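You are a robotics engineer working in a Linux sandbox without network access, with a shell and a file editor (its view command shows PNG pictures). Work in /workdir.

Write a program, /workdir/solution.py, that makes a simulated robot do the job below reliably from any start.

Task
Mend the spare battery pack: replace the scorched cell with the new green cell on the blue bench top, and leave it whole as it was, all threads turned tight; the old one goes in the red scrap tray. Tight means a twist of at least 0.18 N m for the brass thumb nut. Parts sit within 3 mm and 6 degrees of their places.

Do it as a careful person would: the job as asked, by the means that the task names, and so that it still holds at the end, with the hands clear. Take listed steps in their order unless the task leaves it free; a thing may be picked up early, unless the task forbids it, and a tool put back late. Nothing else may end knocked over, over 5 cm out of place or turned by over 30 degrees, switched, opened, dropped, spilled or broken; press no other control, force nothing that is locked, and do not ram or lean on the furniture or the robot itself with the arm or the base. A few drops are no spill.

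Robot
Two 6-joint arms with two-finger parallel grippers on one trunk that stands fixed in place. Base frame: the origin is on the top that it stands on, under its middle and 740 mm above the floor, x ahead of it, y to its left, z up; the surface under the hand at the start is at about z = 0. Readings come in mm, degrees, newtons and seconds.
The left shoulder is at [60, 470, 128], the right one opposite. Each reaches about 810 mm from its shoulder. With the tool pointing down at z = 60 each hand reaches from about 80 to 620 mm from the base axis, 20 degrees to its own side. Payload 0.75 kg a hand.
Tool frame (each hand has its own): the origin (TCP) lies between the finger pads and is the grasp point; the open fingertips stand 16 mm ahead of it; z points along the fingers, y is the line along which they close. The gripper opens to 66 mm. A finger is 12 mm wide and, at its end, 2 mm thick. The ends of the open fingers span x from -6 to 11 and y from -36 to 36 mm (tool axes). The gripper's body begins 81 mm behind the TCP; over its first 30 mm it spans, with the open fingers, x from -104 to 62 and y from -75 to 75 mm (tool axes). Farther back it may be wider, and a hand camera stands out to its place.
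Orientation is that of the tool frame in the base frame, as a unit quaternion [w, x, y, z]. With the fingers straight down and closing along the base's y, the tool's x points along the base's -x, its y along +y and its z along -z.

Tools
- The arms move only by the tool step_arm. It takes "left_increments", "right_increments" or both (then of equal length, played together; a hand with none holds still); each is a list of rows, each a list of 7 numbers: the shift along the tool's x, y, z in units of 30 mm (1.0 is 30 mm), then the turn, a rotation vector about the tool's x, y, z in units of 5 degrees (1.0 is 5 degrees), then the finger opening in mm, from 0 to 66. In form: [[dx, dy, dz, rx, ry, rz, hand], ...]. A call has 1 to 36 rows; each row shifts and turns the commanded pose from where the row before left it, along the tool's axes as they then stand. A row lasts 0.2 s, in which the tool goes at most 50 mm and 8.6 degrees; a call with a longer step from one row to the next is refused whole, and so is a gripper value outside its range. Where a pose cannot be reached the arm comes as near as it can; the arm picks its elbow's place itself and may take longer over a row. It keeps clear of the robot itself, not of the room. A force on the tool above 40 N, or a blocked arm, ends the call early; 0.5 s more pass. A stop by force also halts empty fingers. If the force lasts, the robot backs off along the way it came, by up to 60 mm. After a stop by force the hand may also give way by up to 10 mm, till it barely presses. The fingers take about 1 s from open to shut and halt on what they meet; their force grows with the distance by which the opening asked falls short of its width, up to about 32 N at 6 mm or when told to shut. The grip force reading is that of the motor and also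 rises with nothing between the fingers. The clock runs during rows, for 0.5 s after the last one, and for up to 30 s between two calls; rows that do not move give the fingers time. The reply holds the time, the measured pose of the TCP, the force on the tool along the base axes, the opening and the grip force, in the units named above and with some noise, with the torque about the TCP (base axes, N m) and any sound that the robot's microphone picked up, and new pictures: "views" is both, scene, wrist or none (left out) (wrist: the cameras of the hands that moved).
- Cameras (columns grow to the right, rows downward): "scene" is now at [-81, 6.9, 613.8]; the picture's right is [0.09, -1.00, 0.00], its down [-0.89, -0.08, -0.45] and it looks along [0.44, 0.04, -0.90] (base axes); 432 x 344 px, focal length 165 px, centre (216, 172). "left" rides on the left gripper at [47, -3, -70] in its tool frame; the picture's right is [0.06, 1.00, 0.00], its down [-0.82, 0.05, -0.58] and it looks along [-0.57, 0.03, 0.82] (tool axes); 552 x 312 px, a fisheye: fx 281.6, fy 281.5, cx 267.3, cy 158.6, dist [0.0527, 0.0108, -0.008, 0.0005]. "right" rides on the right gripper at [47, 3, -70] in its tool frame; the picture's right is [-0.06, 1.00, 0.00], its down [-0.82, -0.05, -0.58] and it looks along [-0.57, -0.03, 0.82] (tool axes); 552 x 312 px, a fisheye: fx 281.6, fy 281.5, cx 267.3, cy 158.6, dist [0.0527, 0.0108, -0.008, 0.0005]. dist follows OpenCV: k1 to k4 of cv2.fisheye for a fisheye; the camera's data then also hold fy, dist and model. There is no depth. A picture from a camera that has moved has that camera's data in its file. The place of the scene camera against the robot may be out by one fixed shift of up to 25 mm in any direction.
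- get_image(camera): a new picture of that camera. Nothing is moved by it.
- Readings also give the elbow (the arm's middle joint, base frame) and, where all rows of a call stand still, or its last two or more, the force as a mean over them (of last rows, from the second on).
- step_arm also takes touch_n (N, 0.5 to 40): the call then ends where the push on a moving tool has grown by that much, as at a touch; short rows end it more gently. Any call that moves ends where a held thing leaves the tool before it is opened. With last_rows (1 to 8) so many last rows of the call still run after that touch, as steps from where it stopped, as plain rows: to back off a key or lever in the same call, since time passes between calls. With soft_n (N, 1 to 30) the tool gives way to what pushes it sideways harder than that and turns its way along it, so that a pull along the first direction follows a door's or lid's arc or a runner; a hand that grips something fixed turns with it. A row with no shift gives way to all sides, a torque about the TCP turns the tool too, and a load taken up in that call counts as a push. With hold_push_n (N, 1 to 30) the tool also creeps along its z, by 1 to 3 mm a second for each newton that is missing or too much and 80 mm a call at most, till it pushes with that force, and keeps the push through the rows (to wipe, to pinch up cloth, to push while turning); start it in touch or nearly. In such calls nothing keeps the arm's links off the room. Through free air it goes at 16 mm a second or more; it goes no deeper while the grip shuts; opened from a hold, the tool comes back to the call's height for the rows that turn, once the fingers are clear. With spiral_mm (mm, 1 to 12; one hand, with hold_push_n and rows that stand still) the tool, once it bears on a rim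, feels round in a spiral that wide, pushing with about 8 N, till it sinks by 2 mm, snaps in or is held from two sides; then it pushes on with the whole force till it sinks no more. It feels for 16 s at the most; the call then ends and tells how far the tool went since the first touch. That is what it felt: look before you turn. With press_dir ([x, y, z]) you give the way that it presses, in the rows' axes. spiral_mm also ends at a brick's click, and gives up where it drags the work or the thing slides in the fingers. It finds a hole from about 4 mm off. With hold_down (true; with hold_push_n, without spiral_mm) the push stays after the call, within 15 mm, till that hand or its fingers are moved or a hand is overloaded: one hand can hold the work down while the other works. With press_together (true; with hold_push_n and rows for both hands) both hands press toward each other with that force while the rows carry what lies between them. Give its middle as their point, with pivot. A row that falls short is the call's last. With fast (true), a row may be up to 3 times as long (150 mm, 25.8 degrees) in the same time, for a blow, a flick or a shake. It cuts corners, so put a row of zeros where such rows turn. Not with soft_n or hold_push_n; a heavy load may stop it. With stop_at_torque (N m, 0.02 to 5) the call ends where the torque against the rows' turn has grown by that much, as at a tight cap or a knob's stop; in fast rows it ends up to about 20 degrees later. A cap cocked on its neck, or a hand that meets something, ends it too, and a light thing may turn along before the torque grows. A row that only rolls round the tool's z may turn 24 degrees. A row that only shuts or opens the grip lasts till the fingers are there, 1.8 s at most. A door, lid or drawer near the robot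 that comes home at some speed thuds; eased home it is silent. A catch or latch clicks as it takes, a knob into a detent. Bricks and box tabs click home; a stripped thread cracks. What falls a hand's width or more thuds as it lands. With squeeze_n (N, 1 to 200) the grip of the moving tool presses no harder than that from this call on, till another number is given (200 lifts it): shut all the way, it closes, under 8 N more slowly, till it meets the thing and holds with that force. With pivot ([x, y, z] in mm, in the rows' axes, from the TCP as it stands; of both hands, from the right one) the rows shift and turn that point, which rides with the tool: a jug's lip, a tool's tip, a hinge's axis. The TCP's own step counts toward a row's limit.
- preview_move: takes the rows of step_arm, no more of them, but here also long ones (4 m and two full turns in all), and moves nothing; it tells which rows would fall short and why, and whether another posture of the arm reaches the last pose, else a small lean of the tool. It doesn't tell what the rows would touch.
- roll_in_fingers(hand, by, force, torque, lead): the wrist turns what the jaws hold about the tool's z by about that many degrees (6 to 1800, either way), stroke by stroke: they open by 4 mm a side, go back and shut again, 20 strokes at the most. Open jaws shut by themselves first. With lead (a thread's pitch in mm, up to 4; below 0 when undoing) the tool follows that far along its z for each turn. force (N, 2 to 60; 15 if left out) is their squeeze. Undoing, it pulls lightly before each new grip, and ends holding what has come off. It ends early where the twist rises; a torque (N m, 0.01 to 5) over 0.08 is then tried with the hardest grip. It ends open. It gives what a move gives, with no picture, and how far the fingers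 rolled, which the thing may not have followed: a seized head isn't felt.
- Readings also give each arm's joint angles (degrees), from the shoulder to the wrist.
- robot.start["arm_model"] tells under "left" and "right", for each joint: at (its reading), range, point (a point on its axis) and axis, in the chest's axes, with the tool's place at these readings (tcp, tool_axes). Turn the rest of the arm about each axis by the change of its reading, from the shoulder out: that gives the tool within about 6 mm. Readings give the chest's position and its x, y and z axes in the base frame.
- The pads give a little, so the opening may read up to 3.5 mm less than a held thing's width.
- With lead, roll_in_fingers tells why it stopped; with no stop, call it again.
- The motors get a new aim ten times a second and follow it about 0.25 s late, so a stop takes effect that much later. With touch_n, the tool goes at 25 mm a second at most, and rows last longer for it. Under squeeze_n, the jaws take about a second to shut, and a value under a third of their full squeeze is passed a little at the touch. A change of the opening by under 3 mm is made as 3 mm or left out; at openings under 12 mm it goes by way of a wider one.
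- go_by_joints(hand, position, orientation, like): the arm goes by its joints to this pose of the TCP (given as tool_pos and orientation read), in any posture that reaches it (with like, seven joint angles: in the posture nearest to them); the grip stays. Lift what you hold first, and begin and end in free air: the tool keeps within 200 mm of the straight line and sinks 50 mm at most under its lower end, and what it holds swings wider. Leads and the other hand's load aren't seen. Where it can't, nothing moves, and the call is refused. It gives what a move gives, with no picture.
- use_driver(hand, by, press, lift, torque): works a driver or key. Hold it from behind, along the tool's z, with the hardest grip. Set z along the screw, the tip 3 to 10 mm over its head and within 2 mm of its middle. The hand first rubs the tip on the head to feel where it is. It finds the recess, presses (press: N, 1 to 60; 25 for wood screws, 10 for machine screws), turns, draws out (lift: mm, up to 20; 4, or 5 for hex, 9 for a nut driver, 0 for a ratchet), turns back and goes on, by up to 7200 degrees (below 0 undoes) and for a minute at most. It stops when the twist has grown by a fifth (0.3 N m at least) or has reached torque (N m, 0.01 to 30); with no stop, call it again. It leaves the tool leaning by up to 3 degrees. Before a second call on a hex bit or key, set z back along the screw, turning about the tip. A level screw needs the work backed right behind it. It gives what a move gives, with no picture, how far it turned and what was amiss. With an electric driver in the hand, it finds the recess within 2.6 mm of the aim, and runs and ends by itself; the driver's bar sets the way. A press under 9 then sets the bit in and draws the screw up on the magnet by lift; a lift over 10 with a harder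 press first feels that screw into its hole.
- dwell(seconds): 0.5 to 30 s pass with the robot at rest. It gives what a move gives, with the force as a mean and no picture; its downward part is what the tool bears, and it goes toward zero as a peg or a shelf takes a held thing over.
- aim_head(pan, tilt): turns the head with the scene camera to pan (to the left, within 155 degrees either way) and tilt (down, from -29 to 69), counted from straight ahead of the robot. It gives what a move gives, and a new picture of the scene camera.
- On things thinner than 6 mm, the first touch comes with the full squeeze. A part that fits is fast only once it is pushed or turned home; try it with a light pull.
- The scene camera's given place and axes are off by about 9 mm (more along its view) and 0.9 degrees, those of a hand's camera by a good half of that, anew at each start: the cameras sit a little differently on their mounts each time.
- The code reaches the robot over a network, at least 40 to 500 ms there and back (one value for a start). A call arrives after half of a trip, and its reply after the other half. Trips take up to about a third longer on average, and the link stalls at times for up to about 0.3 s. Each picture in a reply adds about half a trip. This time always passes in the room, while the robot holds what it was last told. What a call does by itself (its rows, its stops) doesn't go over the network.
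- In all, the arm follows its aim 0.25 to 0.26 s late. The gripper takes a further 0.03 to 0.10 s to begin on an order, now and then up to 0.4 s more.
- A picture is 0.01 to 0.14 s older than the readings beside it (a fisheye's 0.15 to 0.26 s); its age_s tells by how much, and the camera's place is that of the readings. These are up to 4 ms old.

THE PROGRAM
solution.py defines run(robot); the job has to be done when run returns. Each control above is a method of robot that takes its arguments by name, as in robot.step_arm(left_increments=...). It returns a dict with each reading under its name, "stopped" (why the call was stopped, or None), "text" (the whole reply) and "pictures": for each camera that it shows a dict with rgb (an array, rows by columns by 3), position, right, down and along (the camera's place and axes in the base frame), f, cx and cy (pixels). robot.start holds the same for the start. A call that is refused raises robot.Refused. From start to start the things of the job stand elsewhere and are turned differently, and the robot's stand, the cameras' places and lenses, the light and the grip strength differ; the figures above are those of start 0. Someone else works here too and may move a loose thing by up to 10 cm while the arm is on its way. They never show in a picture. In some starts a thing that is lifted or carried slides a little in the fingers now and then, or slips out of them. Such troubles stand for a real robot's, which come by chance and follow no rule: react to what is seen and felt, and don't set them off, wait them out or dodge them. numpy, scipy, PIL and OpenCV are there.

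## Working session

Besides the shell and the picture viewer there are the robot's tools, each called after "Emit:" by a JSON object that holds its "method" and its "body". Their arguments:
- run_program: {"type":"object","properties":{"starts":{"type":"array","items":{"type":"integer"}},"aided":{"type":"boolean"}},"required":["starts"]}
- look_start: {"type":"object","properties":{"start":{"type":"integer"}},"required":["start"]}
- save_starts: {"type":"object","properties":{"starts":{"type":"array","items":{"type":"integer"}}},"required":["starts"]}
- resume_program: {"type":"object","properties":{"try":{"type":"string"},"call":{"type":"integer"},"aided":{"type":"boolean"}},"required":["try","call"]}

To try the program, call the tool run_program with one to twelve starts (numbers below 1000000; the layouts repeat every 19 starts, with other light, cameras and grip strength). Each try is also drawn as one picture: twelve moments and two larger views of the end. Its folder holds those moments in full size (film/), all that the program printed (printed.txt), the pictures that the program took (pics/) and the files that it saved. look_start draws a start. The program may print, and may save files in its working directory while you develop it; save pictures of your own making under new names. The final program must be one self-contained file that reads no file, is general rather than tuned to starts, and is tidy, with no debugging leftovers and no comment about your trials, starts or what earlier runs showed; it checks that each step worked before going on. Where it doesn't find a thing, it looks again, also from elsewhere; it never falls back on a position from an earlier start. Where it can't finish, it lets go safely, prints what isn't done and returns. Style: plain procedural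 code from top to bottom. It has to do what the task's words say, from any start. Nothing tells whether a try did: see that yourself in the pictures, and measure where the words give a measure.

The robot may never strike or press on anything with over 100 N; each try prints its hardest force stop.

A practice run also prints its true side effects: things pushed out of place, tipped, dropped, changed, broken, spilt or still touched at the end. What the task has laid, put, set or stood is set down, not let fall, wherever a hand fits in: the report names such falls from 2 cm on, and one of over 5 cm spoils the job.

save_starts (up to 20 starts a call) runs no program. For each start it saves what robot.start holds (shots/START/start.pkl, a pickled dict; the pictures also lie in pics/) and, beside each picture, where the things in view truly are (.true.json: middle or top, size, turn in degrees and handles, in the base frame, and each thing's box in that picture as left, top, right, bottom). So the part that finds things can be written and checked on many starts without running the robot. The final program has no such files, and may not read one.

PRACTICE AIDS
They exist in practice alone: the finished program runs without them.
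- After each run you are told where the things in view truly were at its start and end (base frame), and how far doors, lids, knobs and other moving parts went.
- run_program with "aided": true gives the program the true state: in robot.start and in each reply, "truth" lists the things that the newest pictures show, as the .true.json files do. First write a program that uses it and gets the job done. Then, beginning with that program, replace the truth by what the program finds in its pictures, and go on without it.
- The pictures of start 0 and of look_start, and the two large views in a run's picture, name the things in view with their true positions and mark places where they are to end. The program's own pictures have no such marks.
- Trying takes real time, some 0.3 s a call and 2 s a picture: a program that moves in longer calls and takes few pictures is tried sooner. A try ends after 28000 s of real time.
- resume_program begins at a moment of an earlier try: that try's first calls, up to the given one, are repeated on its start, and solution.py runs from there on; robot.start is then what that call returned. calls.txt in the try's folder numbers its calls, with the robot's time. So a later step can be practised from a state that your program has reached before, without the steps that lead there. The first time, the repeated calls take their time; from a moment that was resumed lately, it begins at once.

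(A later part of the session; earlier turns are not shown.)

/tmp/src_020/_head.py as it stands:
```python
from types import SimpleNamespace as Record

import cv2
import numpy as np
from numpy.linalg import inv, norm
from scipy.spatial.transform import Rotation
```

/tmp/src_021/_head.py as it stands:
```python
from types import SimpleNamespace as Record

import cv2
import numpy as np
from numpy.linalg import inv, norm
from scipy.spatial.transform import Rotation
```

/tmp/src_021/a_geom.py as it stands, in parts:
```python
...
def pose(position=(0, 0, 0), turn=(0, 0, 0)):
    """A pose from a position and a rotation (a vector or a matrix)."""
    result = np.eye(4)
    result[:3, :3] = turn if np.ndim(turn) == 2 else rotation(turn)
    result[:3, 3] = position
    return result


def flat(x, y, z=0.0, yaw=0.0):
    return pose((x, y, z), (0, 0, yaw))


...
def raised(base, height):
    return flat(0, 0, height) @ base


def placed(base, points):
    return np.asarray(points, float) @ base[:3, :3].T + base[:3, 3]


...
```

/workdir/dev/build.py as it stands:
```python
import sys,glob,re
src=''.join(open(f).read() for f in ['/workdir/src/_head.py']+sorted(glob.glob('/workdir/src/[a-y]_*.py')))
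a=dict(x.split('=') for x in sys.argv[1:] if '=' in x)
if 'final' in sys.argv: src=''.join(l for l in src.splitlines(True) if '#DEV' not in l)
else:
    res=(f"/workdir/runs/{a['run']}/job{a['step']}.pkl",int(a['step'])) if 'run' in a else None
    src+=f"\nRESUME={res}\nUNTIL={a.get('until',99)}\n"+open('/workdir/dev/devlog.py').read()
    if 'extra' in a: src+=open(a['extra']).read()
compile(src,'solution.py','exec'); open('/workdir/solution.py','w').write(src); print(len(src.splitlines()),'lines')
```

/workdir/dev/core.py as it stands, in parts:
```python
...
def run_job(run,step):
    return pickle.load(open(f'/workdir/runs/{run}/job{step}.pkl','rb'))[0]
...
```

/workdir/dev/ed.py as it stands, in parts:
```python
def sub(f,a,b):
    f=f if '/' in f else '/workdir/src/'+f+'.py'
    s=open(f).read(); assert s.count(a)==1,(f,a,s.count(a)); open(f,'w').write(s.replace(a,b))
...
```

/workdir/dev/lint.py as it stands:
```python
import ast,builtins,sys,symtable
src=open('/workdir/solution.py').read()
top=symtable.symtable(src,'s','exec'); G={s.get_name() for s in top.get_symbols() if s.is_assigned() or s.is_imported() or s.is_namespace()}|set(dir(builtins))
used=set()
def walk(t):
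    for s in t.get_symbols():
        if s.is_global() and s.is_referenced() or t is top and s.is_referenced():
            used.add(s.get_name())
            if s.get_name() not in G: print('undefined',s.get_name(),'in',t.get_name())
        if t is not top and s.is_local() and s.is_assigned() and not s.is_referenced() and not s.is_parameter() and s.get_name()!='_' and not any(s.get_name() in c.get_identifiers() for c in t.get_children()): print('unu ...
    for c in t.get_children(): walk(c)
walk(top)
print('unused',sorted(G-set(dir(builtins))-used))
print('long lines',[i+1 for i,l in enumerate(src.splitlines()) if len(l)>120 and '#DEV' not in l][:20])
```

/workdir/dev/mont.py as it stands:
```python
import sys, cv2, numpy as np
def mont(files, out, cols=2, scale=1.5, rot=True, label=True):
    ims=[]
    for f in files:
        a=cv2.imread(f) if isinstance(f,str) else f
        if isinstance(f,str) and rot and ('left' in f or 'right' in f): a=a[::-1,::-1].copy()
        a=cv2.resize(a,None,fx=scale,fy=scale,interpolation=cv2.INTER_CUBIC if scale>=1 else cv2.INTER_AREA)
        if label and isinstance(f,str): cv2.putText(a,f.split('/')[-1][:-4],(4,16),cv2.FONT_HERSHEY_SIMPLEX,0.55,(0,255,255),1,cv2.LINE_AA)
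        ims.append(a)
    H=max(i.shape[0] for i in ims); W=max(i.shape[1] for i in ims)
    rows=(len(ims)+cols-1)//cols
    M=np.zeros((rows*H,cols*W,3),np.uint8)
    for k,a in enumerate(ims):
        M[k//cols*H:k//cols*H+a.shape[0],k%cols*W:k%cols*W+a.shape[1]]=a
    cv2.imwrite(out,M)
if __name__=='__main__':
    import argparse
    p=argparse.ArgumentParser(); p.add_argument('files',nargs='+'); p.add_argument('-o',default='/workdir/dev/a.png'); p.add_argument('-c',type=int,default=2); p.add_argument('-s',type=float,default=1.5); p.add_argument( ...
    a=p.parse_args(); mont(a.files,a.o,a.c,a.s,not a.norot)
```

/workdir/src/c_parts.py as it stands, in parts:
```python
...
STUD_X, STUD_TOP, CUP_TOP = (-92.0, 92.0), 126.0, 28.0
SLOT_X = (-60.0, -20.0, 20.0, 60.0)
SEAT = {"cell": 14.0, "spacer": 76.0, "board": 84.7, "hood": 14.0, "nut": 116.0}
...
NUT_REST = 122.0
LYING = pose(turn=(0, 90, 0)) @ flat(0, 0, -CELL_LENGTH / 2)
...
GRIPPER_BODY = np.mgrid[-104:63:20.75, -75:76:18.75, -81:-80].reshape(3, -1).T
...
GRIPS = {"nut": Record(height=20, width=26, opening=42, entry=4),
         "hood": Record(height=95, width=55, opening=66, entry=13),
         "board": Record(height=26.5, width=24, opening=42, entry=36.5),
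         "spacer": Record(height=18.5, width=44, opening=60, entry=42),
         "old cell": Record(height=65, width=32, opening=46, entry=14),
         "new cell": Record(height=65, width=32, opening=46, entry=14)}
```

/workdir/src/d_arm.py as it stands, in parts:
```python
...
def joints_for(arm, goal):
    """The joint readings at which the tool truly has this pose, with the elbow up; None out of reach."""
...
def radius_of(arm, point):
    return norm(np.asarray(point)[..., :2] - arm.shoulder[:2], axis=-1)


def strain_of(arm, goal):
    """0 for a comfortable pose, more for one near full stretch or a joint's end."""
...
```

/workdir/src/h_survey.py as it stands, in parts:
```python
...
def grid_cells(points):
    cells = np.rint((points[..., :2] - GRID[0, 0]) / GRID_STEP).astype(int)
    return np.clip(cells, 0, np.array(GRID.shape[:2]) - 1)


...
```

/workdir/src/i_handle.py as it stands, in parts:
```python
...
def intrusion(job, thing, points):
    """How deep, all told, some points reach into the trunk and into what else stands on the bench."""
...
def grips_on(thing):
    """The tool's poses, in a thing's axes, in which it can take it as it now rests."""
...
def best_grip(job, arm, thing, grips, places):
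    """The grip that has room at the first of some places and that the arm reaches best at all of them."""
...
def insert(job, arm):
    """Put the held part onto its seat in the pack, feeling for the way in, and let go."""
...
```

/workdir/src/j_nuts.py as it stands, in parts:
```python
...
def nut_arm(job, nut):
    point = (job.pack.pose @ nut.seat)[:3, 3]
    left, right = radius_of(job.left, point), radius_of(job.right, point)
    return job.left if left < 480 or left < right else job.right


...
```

```bash
cd /workdir && cat src/k_cells.py src/k_lost.py src/l_run.py dev/devlog.py
```

```text
# ------------------------------------------------------------------ the cells
# A cell's z points along it, to the end that is up in the pack.

HANDOVER = pose((200, 30, 200), (-45, 0, 0)) @ flat(0, 0, -CELL_LENGTH / 2, 90)


def read_slots(job):
    """Find the scorched cell's slot and, from its neighbours, whether the red end belongs up there."""
    arm, pack = use(job, job.left), job.pack
    ring = np.array([placed(flat(0, 0, 83.6, yaw), (10.5, 0, 0)) for yaw in range(0, 360, 12)])
    votes = {colour: np.zeros(4) for colour in ("red", "dark", "seen")}
    for roll, offset in ((0, (-20, 0)), (60, (-20, 0)), (-60, (-40, 0)), (110, (0, 0)), (-110, (0, 0))):
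        view = viewpoint(arm, placed(pack.pose, (0, 0, 80)), roll, offset, 235)
        if strain_of(arm, view) > 15:
            continue
        move_over(arm, view)
        picture = look(arm)
        if not locate(arm, picture, pack):
            continue
        for k, x in enumerate(SLOT_X):
            pixels = project(picture, placed(inv(camera_of(arm, picture)) @ pack.pose, ring + (x, 0, 0)))
            red = colour_votes(picture, "red", pixels) > 0.5
            dull = sample(picture.rgb, pixels).max(2) < 0.55 * np.median(picture.rgb[picture.colours["blue"], 1])
            clear = sample(picture.clear, pixels) > 0.99
            votes["red"][k] += (red & ~dull).sum()
            votes["dark"][k] += (dull & clear).sum()
            votes["seen"][k] += clear.sum()
        log_note('slots', votes)  #DEV
        if votes["seen"].min() >= 20:
            dark, red = votes["dark"] / votes["seen"], votes["red"] / votes["seen"]
            slot = int(dark.argmax())
            same = np.array([(k - slot) % 2 == 0 for k in range(4) if k != slot])
            says_up = (np.delete(red, slot) > 0.4) == same
            if dark[slot] > 0.6 and np.delete(dark, slot).max() < 0.4 and len(set(says_up)) == 1:
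                return slot, bool(says_up[0])
    raise Trouble("the scorched cell cannot be told from the others")


def hand_over(job, giver, taker):
    """Pass the cell between the hands over the middle of the bench."""
    cell = giver.load
    grips = {"left": flat(0, 0, 0, 90 - heading(job.cell_grip)) @ job.cell_grip, "right": SIDE_GRIP}
    grip = grips[taker.name]
    giver.hold = spun(giver.hold, grips[giver.name])
    set_opening(taker, 58.0)
    move_over(taker, HANDOVER @ grip @ pose((0, 0, -130)))
    move_over(giver, HANDOVER @ inv(giver.hold))
    for standoff in (70, 95, 55, 110, 80):
        look_past_load(giver)
        seen = Record(**{**vars(cell), "pose": tool_now(giver) @ giver.hold, "turns": 0,
                         "doubt": np.array([8, 8, 5, 2, 2, 2])})
        travel(taker, seen.pose @ grip @ pose((0, 0, -standoff)))
        if not locate(taker, look(taker), seen, 40):
            continue
        goal = seen.pose @ grip
        settle(taker, goal @ pose((0, 0, -36)), 1.5)
        if not locate(taker, look(taker), seen, 0) or norm(gap(goal, seen.pose @ grip)[:3]) > 6:
            continue
        cell.pose = seen.pose
        if glide(taker, cell.pose @ grip) < 3 and close_on(taker, cell):
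            giver.load = None
            set_opening(giver, 58.0)
            shift(giver, -110 * tool_now(giver)[:3, 2], 25.0)
            look_past_load(taker)
            go_home(giver)
            return
        shift(taker, -45 * tool_now(taker)[:3, 2])
    raise Trouble(f"the {taker.name} hand does not get hold of the {cell.name}")


def fetch_cell(job, cell, arm):
    """Get a cell into one hand: the left takes it standing, the right lying, and they pass it on if need be."""
    first = use(job, job.right if lies(cell) else job.left)
    pick(job, first, cell)
    if first is not arm:
        hand_over(job, first, arm)


def tray_place(arm, tray):
    """The held cell's pose on the tray's floor that the arm reaches best, leaning the hand if it must."""
    def cost(option):
        goal = place_for(*option) @ inv(arm.hold)
        strain = strain_of(arm, goal) + strain_of(arm, raised(goal, SAFE_HEIGHT))
        return strain + 0.5 * abs(option[1]) + (0.05 * abs(joints_for(arm, goal)[5]) if strain < 1000 else 0)

    def place_for(yaw, lean):
        return tray.pose @ flat(0, 0, TRAY_FLOOR + 16 + 0.2 * abs(lean), yaw) @ LYING @ flat(0, 0, 0, lean)

    return place_for(*min(((yaw, lean) for yaw in range(0, 360, 30) for lean in (0, -14, 14, -28, 28)), key=cost))


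def in_tray(job):
    middle = placed(inv(job.tray.pose) @ job.old.pose, (0, 0, CELL_LENGTH / 2))
    log_note('in tray', middle)  #DEV
    return (abs(middle) < (*TRAY[0].half, 42)).all()


def lay_in_tray(job, arm):
    cell, tray = arm.load, job.tray
    for _ in range(5):
        before, place = tray.pose, tray_place(arm, tray)
        move_over(arm, raised(place @ inv(arm.hold), 80))
        if not locate(arm, look_past_load(arm), tray):
            seek(arm, tray)
        elif norm(gap(before, tray.pose)[:2]) < 15 and set_down(arm, flat(*gap(before, tray.pose)[:2]) @ place):
            break
    else:
        raise Trouble("the old cell cannot be laid in the scrap tray")
    shift(arm, (0, 0, 30))
    picture = look(arm)
    if locate(arm, picture, tray, 40) and locate(arm, picture, cell, 40) and not in_tray(job):
        raise Trouble("the old cell is not in the scrap tray")


def find_scorched_cell(job):
    slot, red_up = read_slots(job)
    old = job.old
    old.spot = old.seat = job.new.seat = flat(SLOT_X[slot], 0, SEAT["cell"])
    old.pose = job.pack.pose @ old.spot
    job.cell_grip = best_grip(job, job.left, old, grips_on(old), [old.pose])
    if not red_up:
        job.new.shape = [Record(**{**vars(b), "bottom": CELL_LENGTH - b.top, "top": CELL_LENGTH - b.bottom})
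                         for b in NEW_CELL]
    seek(use(job, job.right), job.tray, flat(250, -200))


def scrap_old_cell(job):
    if not in_tray(job):
        fetch_cell(job, job.old, job.right)
        lay_in_tray(job, job.right)


def fit_new_cell(job):
    if job.new.pose is None:
        seek(use(job, job.right), job.new, flat(200, -150, CRADLE_HEIGHT) @ LYING)
    if job.new.spot is None:
        fetch_cell(job, job.new, job.left)
        insert(job, job.left)

# ------------------------------------------------------------------ when something falls

LEVELS = (0, 14, 28, 48, 70, 88, 116)


def rests_of(thing):
    """The poses in which a thing comes to rest on a level surface."""
    return [raised(LYING, 16) @ flat(0, 0, 0), np.eye(4)] if "cell" in thing.name else [np.eye(4)]


def fit_across(arm, pictures, thing, place):
    """Fit a pose to several pictures in turn; gives how many agree, their merit and the pose."""
    state, doubt, merits = np.zeros(6), np.diag([8.0, 8, 7, 7, 7, 7]) ** 2, []
    for picture in pictures:
        relative = inv(camera_of(arm, picture)) @ place
        fit = fit_edges(picture, lambda eye: visible_edges(thing.shape, eye), lambda step: nudged(relative, step),
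                        state, doubt + np.diag([1, 1, 1, 0.3, 0.3, 0.3]), reaches=WIDE_REACHES)
        if rated(picture, thing.shape, fit, nudged(relative, fit.state)).good:
            state, doubt = fit.state, fit.covariance
            merits.append(fit.merit)
    return len(merits), sum(merits), nudged(place, state)


def look_below(job, arm, thing):
    """Look from three sides for a thing under the place where it was lost, on the bench or on the pack."""
    below, pictures, found = flat(*thing.pose[:2, 3], 0, heading(thing.pose)), [], []
    for roll in (0, 85, -85):
        view = viewpoint(arm, placed(below, (0, 0, 40)), roll, (-30, 0), 280)
        if strain_of(arm, view) < 15:
            move_over(arm, view)
            pictures.append(look(arm))
    near_pack = norm(gap(below, job.pack.pose)[:2]) < 250
    for first, picture in enumerate(pictures):
        for rest in rests_of(thing):
            for level in LEVELS if near_pack else LEVELS[:1]:
                for place in search(picture, camera_of(arm, picture), thing, raised(below @ rest, level), 160, 1):
                    found.append(fit_across(arm, pictures[first:] + pictures[:first], thing, place))
    middle = [(0, 0, max(b.top for b in thing.shape) - 6)]
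    found = [(merit, place) for count, merit, place in found
             if count >= 2 and intrusion(job, thing, placed(place, middle)) < 4]
    log_note('below', [(round(merit), place[:3, 3].round(), round(place[2, 2], 2)) for merit, place in found])  #DEV
    if found:
        thing.pose = max(found, key=lambda entry: entry[0])[1]
    return bool(found)


def find_lost(job, arm):
    """Find where a thing has come to rest that fell from a hand: on the bench, on the pack or on its seat."""
    thing = arm.lost
    set_opening(use(job, arm), 66.0)
    if not look_below(job, arm, thing):
        seek(arm, thing, flat(*thing.pose[:2, 3], 0, heading(thing.pose)) @ rests_of(thing)[0])
    arm.lost = None
    points = key_points(thing)
    if norm(placed(thing.pose, points) - placed(job.pack.pose @ thing.seat, points), axis=1).max() < 8:
        sits_right(job, arm, thing)


def take_stock(job):
    """Set down what is held and find what has fallen."""
    for arm in (job.left, job.right):
        if arm.load is not None:
            park(job, use(job, arm))
            seek(arm, job.pack)
        if arm.lost is not None:
            find_lost(job, arm)

# ------------------------------------------------------------------ the job

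def new_job(robot):
    job = Record(left=new_arm(robot, "left"), right=new_arm(robot, "right"), pack=new_thing("pack", BASE, 180),
                 old=new_thing("old cell", OLD_CELL, 360), new=new_thing("new cell", NEW_CELL, 360),
                 tray=new_thing("scrap tray", TRAY, 180), free=np.zeros(GRID.shape[:2], bool),
                 nuts=[new_thing("nut", NUT, 0, flat(x, 0, NUT_REST)) for x in STUD_X],
                 parts={name: new_thing(name, shape, 180, flat(0, 0, SEAT[name]))
                        for name, shape in (("spacer", SPACER), ("board", BOARD), ("hood", HOOD))})
    job.pack.doubt = np.array([8, 8, 0.3, 0.15, 0.15, 4])
    for nut in job.nuts:
        nut.spot = raised(nut.seat, SEAT["nut"] - NUT_REST)
    dress_pack(job)
    return job


def look_round(job):
    go_home(job.right)
    survey(job, job.left)
    go_home(job.left)
    survey(job, job.right)
    for thing in [*job.parts.values(), *job.nuts]:
        thing.pose = job.pack.pose @ thing.spot


def take_off_nut(job, nut):
    arm = use(job, nut_arm(job, nut))
    if nut.spot is not None:
        unscrew(job, arm, nut)
    pick(job, arm, nut)
    park(job, arm)


def take_off(job, part):
    pick(job, use(job, job.left), part)
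    park(job, job.left)


def put_back(job, part):
    if part.spot is None:
        pick(job, use(job, job.left), part)
        insert(job, job.left)


def put_back_nut(job, nut):
    if nut.spot is None:
        arm = use(job, min((job.left, job.right), key=lambda arm: radius_of(arm, nut.pose[:3, 3])))
        pick(job, arm, nut)
        insert(job, arm)
    screw_down(job, use(job, nut_arm(job, nut)), nut)


def steps_of(job):
    parts = job.parts
    return [("look round", look_round, ()),
            *(("take off a nut", take_off_nut, (nut,)) for nut in job.nuts),
            *((f"take off the {name}", take_off, (parts[name],)) for name in ("hood", "board", "spacer")),
            ("find the scorched cell and the tray", find_scorched_cell, ()),
            ("scrap the old cell", scrap_old_cell, ()),
            ("fit the new cell", fit_new_cell, ()),
            *((f"put back the {name}", put_back, (parts[name],)) for name in ("spacer", "board", "hood")),
            *(("screw on a nut", put_back_nut, (nut,)) for nut in job.nuts)]


def persist(job, step, things):
    """Do a step; after a slip or a hitch, take stock and begin it again."""
    for tries_left in (3, 2, 1, 0):
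        try:
            take_stock(job)
            return step(job, *things)
        except Trouble as trouble:
            if not tries_left:
                raise
            print(f"Trying again: {trouble}.")
            log_note('! AGAIN', trouble)  #DEV


def let_go(job):
    """Set down whatever is held and draw the hands back."""
    for arm in (job.left, job.right):
        try:
            if arm.load is not None:
                park(job, use(job, arm))
            set_opening(arm, 66.0)
            go_home(arm)
        except (Trouble, arm.robot.Refused) as trouble:
            print(f"The {arm.name} hand is not clear: {trouble}.")


def run(robot):
    job = new_job(robot)
    job = dev_start(robot, job)  #DEV
    steps = steps_of(job)
    for number, (_, step, things) in enumerate(steps):
        if dev_skip(job, number, _): continue  #DEV
        try:
            persist(job, step, things)
        except (Trouble, robot.Refused) as trouble:
            print(f"Stopped: {trouble}. Not done: {', '.join(name for name, _, _ in steps[number:])}.")
            log_note('STOPPED', trouble.args[0], traceback.format_exc()[-900:]); look(job.left); look(job.right)  #DEV
            break
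    else:
        print("The pack is mended.")
    let_go(job)
# ---- development only
import pickle, time, traceback, os
np.set_printoptions(suppress=True, precision=2, linewidth=220)
DEV = Record(calls=0, t=0.0, truth=None, pics=[], force=0, trace=[], resume=None)
OUT = open('log.txt', 'w', buffering=1)
def log_note(*a): print(f'  [{DEV.calls}]', *a, file=OUT)
def log_call(arm, reply):
    DEV.calls += 1; DEV.t = reply['time_s']; DEV.F = reply[arm.name + '_ft_force']
    DEV.trace.append(dict(call=DEV.calls, t=DEV.t, name=arm.name, aim=arm.aim.copy(), joints=arm.joints.copy(), tool=tool_now(arm), F=DEV.F, T=reply[arm.name + '_torque'], width=arm.width, grip=reply[arm.name + '_grasp_force'], stopped=arm.stopped, by=[f.name for f in traceback.extract_stack()][-7:-2]))
    if arm.stopped: log_note('STOP', arm.name, arm.stopped[:110], DEV.F)
    for l in reply['text'].split('\n'):
        if any(k in l for k in ('sound', 'heard', 'short', 'click', 'thud', 'crack')): log_note('TEXT', l[:200])
    if reply.get('pictures'):
        DEV.truth = reply.get('truth')
        DEV.pics.append(dict(call=DEV.calls, name=arm.name, joints=arm.joints, width=arm.width, errors=arm.errors.copy(), hold=arm.hold, load=arm.load and arm.load.name, truth=DEV.truth, mount=arm.mount))
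def fits_text(fits): return ' '.join('%.2f/%.2f/%d%s' % (f.share, f.colour, f.support, 't' if getattr(f, 'tracked', 0) else '') for f in sorted(fits, key=lambda f: -f.merit)[:3])
def log_fits(arm, picture, thing, fits, fit):
    DEV.pics[-1].setdefault('fits', []).append((thing.name, thing.shape, None if fit is None else fit.relative, None if thing.pose is None else inv(camera_of(arm, picture)) @ thing.pose))
    if fit is None: log_note(arm.name[0], 'NO', thing.name, fits_text(fits)); return
    P = fit.pose; d = '' if thing.pose is None else gap(thing.pose, P)
    log_note(arm.name[0], thing.name, P[:3, 3].round(1), round(heading(P), 1), 'd', d, fits_text(fits), *(['e', fit.state[:6]] if thing.name == 'pack' else []))
def log_hold(arm, picture, fits, fit):
    DEV.pics[-1].setdefault('fits', []).append(('hold', arm.load.shape, None if fit is None else fit.relative, inv(mount_of(arm)) @ arm.hold))
    log_note(arm.name[0], 'hold', arm.load.name, 'w', arm.width, 'NO' if fit is None else gap(arm.hold, mount_of(arm) @ fit.relative), fits_text(fits))
def log_settle(arm, goal, points, attempt):
    log_note(arm.name[0], 'settle', attempt, gap(goal, tool_now(arm)), 'F', DEV.F)
def dev_start(robot, job):
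    now = robot.start['time_s']
    if now < 1: return job
    import glob
    best = None
    for f in sorted(glob.glob('/workdir/runs/*/job*.pkl')):
        got = pickle.load(open(f, 'rb'))
        if len(got) < 3: continue
        miss = norm(got[0].left.joints - job.left.joints) + norm(got[0].right.joints - job.right.joints) + abs(got[2] - now) + 10 * norm(got[0].left.mount[:3, 3] - job.left.mount[:3, 3]) * 0
        if best is None or miss < best[0]: best = miss, f, got
    print('resuming', best[:2])
    job, DEV.calls, DEV.t = best[2]; DEV.resume = int(best[1].split('job')[-1][:-4])
    job.left.robot = job.right.robot = robot
    return job


def dev_skip(job, number, name):
    if DEV.resume and number < DEV.resume: return True
    robot = job.left.robot; job.left.robot = job.right.robot = None
    pickle.dump((job, DEV.calls, DEV.t), open(f'job{number}.pkl', 'wb')); job.left.robot = job.right.robot = robot
    print(f'== {number} {name} call {DEV.calls} t {DEV.t} cpu {time.process_time():.0f}', file=OUT); print(f'{number}:{DEV.calls}', end=' ')
    return number >= UNTIL
real_run = run
def run(robot):
    try: real_run(robot)
    except Exception: print(traceback.format_exc()[-700:]); log_note(traceback.format_exc())
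    pickle.dump(DEV.pics, open('pics.pkl', 'wb')); pickle.dump(DEV.trace, open('trace.pkl', 'wb')); print('end call', DEV.calls, 't', DEV.t)
```

```bash
cd /workdir && cat dev/core.py dev/ed.py dev/an.py dev/truth.py; ls runs/021_start3; ls dev
```

```text
import pickle,glob,sys,time
for f in ['_head']+sorted(p.split('/')[-1][:-3] for p in glob.glob('/workdir/src/[a-y]_*.py')): exec(compile(open(f'/workdir/src/{f}.py').read(),f,'exec'))
np.set_printoptions(suppress=True, precision=2, linewidth=200)
sys.path.insert(0,'/workdir/dev')
from mont import mont
def ovl(pic,pts,rel,s=2,img=None,col=(0,255,0)):
    if img is None: img=cv2.resize(np.ascontiguousarray(pic.lens['rgb'][...,::-1]),None,fx=s,fy=s,interpolation=cv2.INTER_CUBIC)
    X=placed(rel,pts)
    for u in (project(pic,X[X[:,2]>1])+.5)*s-.5: cv2.circle(img,tuple(int(v) for v in np.round(np.clip(u,-1e3,1e4)*16)),10,col,-1,cv2.LINE_AA,4)
    return img
def flipall(ims): return [np.ascontiguousarray(i[::-1,::-1]) for i in ims]
def dataset(run,h,start=None):
    L=pickle.load(open(f'/workdir/runs/{run}/log.pkl','rb')); st=L[0] if start is None else pickle.load(open(f'/workdir/shots/{start}/start.pkl','rb'))
    arm=new_arm(Record(start=st),h); P=[]
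    for i,r in enumerate(L[1:]):
        if h in r.get('pictures',{}):
            take_readings(arm,r.get('state',r)); p=new_picture(arm,r['pictures'][h]); p.i=i+1; p.truth=r.get('truth'); P.append(p)
    return arm,P
DEBUG=False
import json,os,builtins
for _n in ('log_note','log_call','log_fits','log_hold','log_settle'): globals()[_n]=lambda *a,**k: None
def run_job(run,step):
    return pickle.load(open(f'/workdir/runs/{run}/job{step}.pkl','rb'))[0]
def run_pics(run):
    out={}
    for p in pickle.load(open(f'/workdir/runs/{run}/pics.pkl','rb')): out[p['call']]=p
    return out
def run_picture(run,call,arm=None,P=None):
    P=P or run_pics(run); p=P[call]
    if arm is None:
        job=run_job(run,sorted(int(f.split('job')[-1][:-4]) for f in glob.glob(f'/workdir/runs/{run}/job*.pkl'))[0]); arm=getattr(job,p['name'])
    fs=sorted((x for x in glob.glob(f'/workdir/runs/{run}/pics/*.json') if 'true' not in x and not x.split('/')[-1].startswith('000')),key=lambda x:int(x.split('/')[-1].split('_')[0]))
    f=fs[len(fs)-len(P)+sorted(P).index(call)][:-5]
    lens=json.load(open(f+'.json')); lens['rgb']=cv2.imread(f+'.png')[...,::-1]
    arm.joints,arm.width,arm.errors,arm.hold=p['joints'],p['width'],p['errors'].copy(),p['hold']
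    pic=new_picture(arm,lens); pic.info=p; pic.file=f
    return arm,pic
def show_fits(run,calls,cols=2,s=1.5,plain=False):
    P=run_pics(run); ims=[]
    for c in calls:
        c=min(P,key=lambda k:abs(k-c-0.1)); arm,pic=run_picture(run,c,P=P); img=ovl(pic,np.zeros((0,3)),np.eye(4),s)
        for name,shape,rel,prior in ([] if plain else pic.info.get('fits',[])):
            r=rel if rel is not None else prior
            if r is None: continue
            pts=visible_edges(shape,inv(r)[:3,3],3)[0]; img=ovl(pic,pts,r,s,img,(0,255,0) if rel is not None else (0,0,255))
        img=flipall([img])[0]; cv2.putText(img,f'{run} {c}',(4,16),cv2.FONT_HERSHEY_SIMPLEX,0.5,(0,255,255),1); ims.append(img)
    mont(ims,'/workdir/dev/a.png',cols,1)
def sub(f,a,b):
    f=f if '/' in f else '/workdir/src/'+f+'.py'
    s=open(f).read(); assert s.count(a)==1,(f,a,s.count(a)); open(f,'w').write(s.replace(a,b))
def func(f,name,new):
    import re
    f=f if '/' in f else '/workdir/src/'+f+'.py'
    s=open(f).read(); m=re.search(r'^def '+name+r'\(.*?(?=^\S|\Z)',s.replace('\ndef '+name+'(','\ndef '+name+'('),re.S|re.M)
    i=m.start(); j=re.compile(r'^\S',re.M).search(s,s.index('\n',i)+1); j=j.start() if j else len(s)
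    new=new.strip('\n'); open(f,'w').write((s[:i]+(new+'\n\n\n' if new else '')+s[j:]).rstrip('\n')+'\n')
import sys,re,glob
# anomalies of a run: python3 dev/an.py 020 [starts] [from=step] [to=step]
a=dict(x.split('=') for x in sys.argv[1:] if '=' in x); args=[x for x in sys.argv[1:] if '=' not in x]
for d in sorted(glob.glob(f'/workdir/runs/{args[0]}_start*'),key=lambda d:int(d.split('start')[-1])):
    s=d.split('start')[-1]
    if args[1:] and s not in args[1:]: continue
    print('-----',s); step=0
    for l in open(d+'/log.txt'):
        l=re.sub(r' +',' ',l.rstrip()); l=l.split(' e [')[0]
        if l.startswith('=='): step=int(l.split()[1]); continue
        if not int(a.get('from',0))<=step<=int(a.get('to',99)): continue
        v=re.findall(r'\[([-\d. e+]+)\]',l); v=[[float(x) for x in q.split()] for q in v]; six=[q for q in v if len(q)==6]
        show=any(k in l for k in (' NO','STOP','TEXT','blocked','REFUSED','Error','File','!'))
        if ' hold ' in l and six and (max(map(abs,six[0][:3]))>float(a.get('hold',2.5))): show=True
        elif ' d [' in l and six and step>0 and max(map(abs,six[0][:3]))>float(a.get('d',4.5)): show=True
        elif 'settle' in l and six and (max(map(abs,six[0][:2]))>1.8 or abs(six[0][2])>3 or re.search('settle [34]',l)): show=True
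        if show: print(step,l[:int(a.get('w',135))])
import pickle,sys
# python3 dev/truth.py RUN c0 c1 [name parts]
P=pickle.load(open(f'/workdir/runs/{sys.argv[1]}/pics.pkl','rb')); last=set()
for p in P:
    now=set()
    for t in p['truth'] or []:
        if not sys.argv[4:] or any(k in t['name'] for k in sys.argv[4:]): now.add(f"{t['name']} {t.get('centre')} yaw {t.get('yaw')} tilt {t.get('tilt')}")
    if int(sys.argv[2])<=p['call']<=int(sys.argv[3]) and now-last: print(p['call'],' | '.join(sorted(now-last)))
    last|=now
calls.txt
film
film.png
job0.pkl
job1.pkl
job10.pkl
job11.pkl
job12.pkl
job13.pkl
job2.pkl
job3.pkl
job4.pkl
job5.pkl
job6.pkl
job7.pkl
job8.pkl
job9.pkl
log.txt
pics
pics.pkl
printed.txt
solution.py
trace.pkl
005_start0.pkl
005_start0b.pkl
005_start16.pkl
005_start16b.pkl
005_start4.pkl
005_start4b.pkl
a.png
all.png
an.py
b.png
build.py
cal.pkl
core.py
core0.py
crop.py
devlog.py
dims.py
e1.py
e2.py
ed.py
edge.py
fr.pkl
kin.py
lay.py
lib0.py
lib1.py
lib2.py
lib3.py
lint.py
mont.py
plot.py
sf.py
t1.py
t10.py
t11.py
t12.py
t13.py
t14.py
t15.py
t2.py
t20.py
t21.py
t22.py
t23.py
t24.py
t25.py
t26.py
t27.py
t28.py
t3.py
t30.py
t31.py
t32.py
t33.py
t34.py
t35.py
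t36.py
t4.py
t40.py
t41.py
t42.py
t43.py
t44.py
t5.py
t6.py
t7.py
t8.py
t9.py
tr.py
truth.py
vis.py
```

```bash
cd /workdir && cat > dev/t45.py <<'EOF'
exec(open('/workdir/dev/core.py').read())
def fix(job):
    for arm in (job.left,job.right):
        arm.spin=np.sign(arm.axes[5]@arm.home_tool[:3,2]); arm.lost=None; arm.sightings=5
    job.open_air = cv2.morphologyEx(job.free.astype(np.uint8), cv2.MORPH_CLOSE, np.ones((35, 35))) > 0
    return job
for s in (0,2,3,9,16,17):
    run=f'021_start{s}'
    for step in (1,3,4,5,7,9,10,11,12):
        try: job=fix(run_job(run,step))
        except Exception as e: continue
        if step==1: print(run, vars(job).keys(), vars(job.nuts[0]).keys(), job.left.spin, job.right.spin)
        break
EOF
python3 dev/t45.py
```

```text
021_start0 dict_keys(['left', 'right', 'pack', 'old', 'new', 'tray', 'free', 'slot', 'empty_slot', 'parts', 'nuts', 'open_air']) dict_keys(['name', 'shape', 'turns', 'pose', 'spot', 'doubt', 'stud_x', 'roll']) -1.0 1.0
021_start2 dict_keys(['left', 'right', 'pack', 'old', 'new', 'tray', 'free', 'slot', 'empty_slot', 'parts', 'nuts', 'open_air']) dict_keys(['name', 'shape', 'turns', 'pose', 'spot', 'doubt', 'stud_x', 'roll']) -1.0 1.0
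021_start3 dict_keys(['left', 'right', 'pack', 'old', 'new', 'tray', 'free', 'slot', 'empty_slot', 'parts', 'nuts', 'open_air']) dict_keys(['name', 'shape', 'turns', 'pose', 'spot', 'doubt', 'stud_x', 'roll']) -1.0 1.0
021_start9 dict_keys(['left', 'right', 'pack', 'old', 'new', 'tray', 'free', 'slot', 'empty_slot', 'parts', 'nuts', 'open_air']) dict_keys(['name', 'shape', 'turns', 'pose', 'spot', 'doubt', 'stud_x', 'roll']) -1.0 1.0
021_start16 dict_keys(['left', 'right', 'pack', 'old', 'new', 'tray', 'free', 'slot', 'empty_slot', 'parts', 'nuts', 'open_air']) dict_keys(['name', 'shape', 'turns', 'pose', 'spot', 'doubt', 'stud_x', 'roll']) -1.0 1.0
021_start17 dict_keys(['left', 'right', 'pack', 'old', 'new', 'tray', 'free', 'slot', 'empty_slot', 'parts', 'nuts', 'open_air']) dict_keys(['name', 'shape', 'turns', 'pose', 'spot', 'doubt', 'stud_x', 'roll']) -1.0 1.0
```

```bash
cd /workdir && cat > dev/t45.py <<'EOF'
exec(open('/workdir/dev/core.py').read())
def fix(job):
    for arm in (job.left,job.right):
        arm.spin=np.sign(arm.axes[5]@arm.home_tool[:3,2]); arm.lost=None; arm.sightings=5
    job.open_air = cv2.morphologyEx(job.free.astype(np.uint8), cv2.MORPH_CLOSE, np.ones((35, 35))) > 0
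    for n,x in zip(job.nuts,STUD_X): n.seat=flat(n.stud_x,0,NUT_REST)
    for k,p in job.parts.items(): p.seat=flat(0,0,SEAT[k])
    job.tray.seat=job.pack.seat=None
    job.old.seat=job.new.seat=None if job.slot is None else flat(SLOT_X[job.slot] if job.slot in (0,1,2,3) else job.slot,0,14)
    return job
def describe(job,arm,thing):
    t=time.time()
    if thing.spot is not None: thing.pose=job.pack.pose@thing.spot
    places=[thing.pose, job.pack.pose @ thing.seat][:2 if thing.turns == 180 else 1]
    g=best_grip(job,arm,thing,grips_on(thing),places); goal=thing.pose@g
    fingers = [(x, side * (GRIPS[thing.name].opening / 2 + spread), z) for side in (-1, 1)
               for z, xs, spread in ((16, (-6, 11), 4), (-15, (-15, 17), 14), (-45, (-25, 22), 30)) for x in xs]
    print('  ',arm.name[0],thing.name,goal[:3,3].round(),'z',goal[:3,2].round(2),'j',joints_for(arm,goal).round(),'strain',round(strain_of(arm,goal)),'intr',round(intrusion(job,thing,placed(goal,np.vstack([fingers,GRIPPER_BODY])))),'unk',(~job.open_air[tuple(grid_cells(placed(goal, GRIPPER_BODY)).T)]).sum(),'%.1fs'%(time.time()-t))
if __name__=='__main__':
  for s in sys.argv[1:]:
    run=f'021_start{s}'; print(run)
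    for step in (1,2,3,4,5,7,8,9,10,11,12,13):
        try: job=fix(run_job(run,step))
        except FileNotFoundError as e: continue
        if step in(1,2): n=job.nuts[step-1]; describe(job,nut_arm(job,n),n)
        if step in(3,4,5): describe(job,job.left,job.parts[('hood','board','spacer')[step-3]])
        if step==7: job.old.spot=job.old.seat; describe(job,job.left,job.old)
        if step==8 and job.new.pose is not None: describe(job,job.right,job.new)
        if step in(9,10,11): describe(job,job.left,job.parts[('spacer','board','hood')[step-9]])
        if step in(12,13): n=job.nuts[step-12]; describe(job,nut_arm(job,n),n); print('      put-back arm',min((job.left, job.right), key=lambda arm: radius_of(arm, n.pose[:3, 3])).name)
EOF
python3 dev/t45.py 0 3 9 17
```

```text
021_start0
   r nut [162. -36. 136.] z [ 0.  0. -1.] j [77. 18. 83. -1. 78.  2.] strain 0 intr 0 unk 0 0.4s
   l nut [178. 144. 136.] z [ 0. -0. -1.] j [ 70.   0. 108.  -1.  71.   3.] strain 0 intr 0 unk 0 0.4s
   l hood [168.  47. 109.] z [-0.01 -0.17 -0.98] j [ 74.  12.  98.   3.  60. -25.] strain 0 intr 0 unk 0 0.1s
   l board [168.  47. 111.] z [ 0.  0. -1.] j [ 76.  18.  89.  -1.  73. -22.] strain 0 intr 0 unk 0 0.1s
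   l spacer [168.  47.  94.] z [ 0.  0. -1.] j [ 76.  19.  91.  -2.  70. -22.] strain 0 intr 0 unk 0 0.1s
   l old cell [165.  28.  79.] z [ 0.  0. -1.] j [ 77.  23.  87.  -2.  69. -21.] strain 0 intr 0 unk 0 0.1s
   l spacer [ 30. 197.  18.] z [ 0.  0. -1.] j [ 96.   1. 134.  -2.  45.   5.] strain 0 intr 0 unk 0 0.1s
   l board [244. 650.  29.] z [ 0.01 -0.   -1.  ] j [-45.  -4. 137.  -1.  46. -47.] strain 0 intr 0 unk 0 0.1s
   l hood [281. 237.  97.] z [ 0.09 -0.15 -0.98] j [ 45.  -7. 125.   2.  52. -19.] strain 0 intr 0 unk 0 0.1s
   r nut [ 372. -390.   20.] z [-0.  0. -1.] j [ 14.   7. 124.  -0.  48.  -6.] strain 0 intr 0 unk 0 0.5s
      put-back arm right
021_start3
   l nut [155. 207. 136.] z [ 0. -0. -1.] j [ 70. -12. 121.   1.  73.   3.] strain 0 intr 0 unk 0 0.5s
   l nut [167.  23. 136.] z [ 0.  0. -1.] j [76. 21. 79.  1. 82. -6.] strain 0 intr 0 unk 0 0.5s
   l hood [161. 115. 110.] z [ 0.01 -0.17 -0.98] j [ 72.   0. 114.   4.  58. -11.] strain 0 intr 0 unk 0 0.1s
   l board [161. 116. 111.] z [ 0. -0. -1.] j [ 74.   5. 106.   1.  70.  -8.] strain 0 intr 0 unk 0 0.1s
   l spacer [161. 116.  95.] z [ 0. -0. -1.] j [ 74.   7. 108.   1.  67.  -8.] strain 0 intr 0 unk 0 0.1s
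   l old cell [162.  96.  79.] z [ 0. -0. -1.] j [ 74.  11. 105.   1.  66.  -8.] strain 0 intr 0 unk 0 0.1s
   l spacer [227. 621.  19.] z [ 0. -0. -1.] j [-43.  -8. 144.   2.  46. 111.] strain 0 intr 0 unk 0 0.1s
   l board [-71. 198.  27.] z [ 0.    0.01 -1.  ] j [115.   3. 128.   1.  51.  29.] strain 0 intr 0 unk 0 0.1s
   l hood [259. 388.  96.] z [-0.05 -0.17 -0.98] j [ 12. -21. 139.  13.  66. -94.] strain 0 intr 0 unk 0 0.1s
   l nut [ 19. 198.  18.] z [ 0. -0. -1.] j [ 98.   0. 134.   1.  47.  -2.] strain 0 intr 0 unk 0 0.5s
      put-back arm left
   l nut [  9. 268.  20.] z [-0.    0.01 -1.  ] j [104. -11. 147.   2.  46.   2.] strain 0 intr 0 unk 0 0.6s
      put-back arm left
021_start9
   l nut [103. 238. 136.] z [-0.  0. -1.] j [ 78. -21. 129.   2.  74.  -6.] strain 0 intr 0 unk 0 0.5s
   l nut [124.  56. 136.] z [-0.  0. -1.] j [80. 13. 90.  2. 79. -5.] strain 0 intr 0 unk 0 0.4s
   l hood [116. 149. 110.] z [ 0.01 -0.17 -0.98] j [ 78.  -8. 122.   3.  58.  -7.] strain 0 intr 0 unk 0 0.1s
   l board [116. 149. 111.] z [-0. -0. -1.] j [ 79.  -2. 115.   2.  69.  -6.] strain 0 intr 0 unk 0 0.1s
   l spacer [116. 149.  95.] z [-0. -0. -1.] j [ 79.  -1. 117.   2.  66.  -6.] strain 0 intr 0 unk 0 0.1s
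   l old cell [118. 129.  79.] z [-0. -0. -1.] j [ 79.   4. 114.   2.  64.  -5.] strain 0 intr 0 unk 0 0.1s
   l spacer [-132.  268.   18.] z [ 0. -0. -1.] j [132.   0. 133.   1.  48.  13.] strain 0 intr 0 unk 0 0.1s
   l board [-51. 219.  28.] z [ 0.01  0.   -1.  ] j [113.  -1. 133.   1.  51.  -7.] strain 0 intr 0 unk 0 0.1s
   l hood [239. 118.  95.] z [ 0.   -0.17 -0.98] j [ 59.   6. 109.   7.  59. -33.] strain 0 intr 0 unk 3 0.1s
021_start17
   l nut [176.  85. 136.] z [ 0. -0. -1.] j [73. 11. 94.  0. 74. -1.] strain 0 intr 0 unk 0 0.4s
   r nut [179. -98. 136.] z [ 0. -0. -1.] j [73.  8. 98. -3. 74. -7.] strain 0 intr 0 unk 0 0.4s
   l hood [179.  -7. 109.] z [ 0.01 -0.18 -0.98] j [ 75.  22.  83.   3.  64. -15.] strain 0 intr 0 unk 0 0.1s
   l board [176. -10. 111.] z [ 0. -0. -1.] j [ 76.  29.  70.   1.  79. -12.] strain 0 intr 0 unk 0 0.1s
   l spacer [176. -10.  95.] z [ 0. -0. -1.] j [ 76.  30.  72.   0.  76. -12.] strain 0 intr 0 unk 0 0.1s
   l old cell [177. -31.  79.] z [ 0.01 -0.18 -0.98] j [ 76.  28.  79.   3.  61. -14.] strain 0 intr 0 unk 0 0.1s
   l spacer [ 49. 188.  18.] z [ 0.  0. -1.] j [ 92.   2. 132.   0.  44. -29.] strain 0 intr 0 unk 0 0.1s
   l board [201. 268.  28.] z [ 0.01  0.   -1.  ] j [ 55.  -6. 139.  -0.  45. -20.] strain 0 intr 0 unk 0 0.1s
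   l hood [-91. 199.  94.] z [-0.08 -0.15 -0.98] j [119.  -9. 127.   0.  50.  -2.] strain 0 intr 0 unk 0 0.1s
   l nut [-119.  328.   20.] z [-0. -0. -1.] j [142.  -8. 143.   1.  43.  50.] strain 0 intr 0 unk 0 0.6s
      put-back arm left
   r nut [ 362. -319.   23.] z [ 0.  0. -1.] j [ 27.   9. 121.  -2.  50.  -5.] strain 0 intr 0 unk 0 0.5s
      put-back arm right
```

```bash
cd /workdir && python3 - <<'EOF'
import sys; sys.path.insert(0,'/workdir/dev')
from ed import *
sub('k_lost','[raised(LYING, 16) @ flat(0, 0, 0), np.eye(4)]','[raised(LYING, 16), np.eye(4)]')
EOF
python3 dev/build.py && python3 dev/lint.py
```

```text
1743 lines
unused local along in visible_edges
unused local brightness in calibrate_mount
unused local score in search
unused local loose in locate_load
unused local plan in footprint
unused local vacant in dress_pack
unused local middle in look_below
unused ['RESUME', 'os']
long lines [1699, 1705, 1706, 1708, 1711, 1713, 1714, 1725, 1737, 1743]
```

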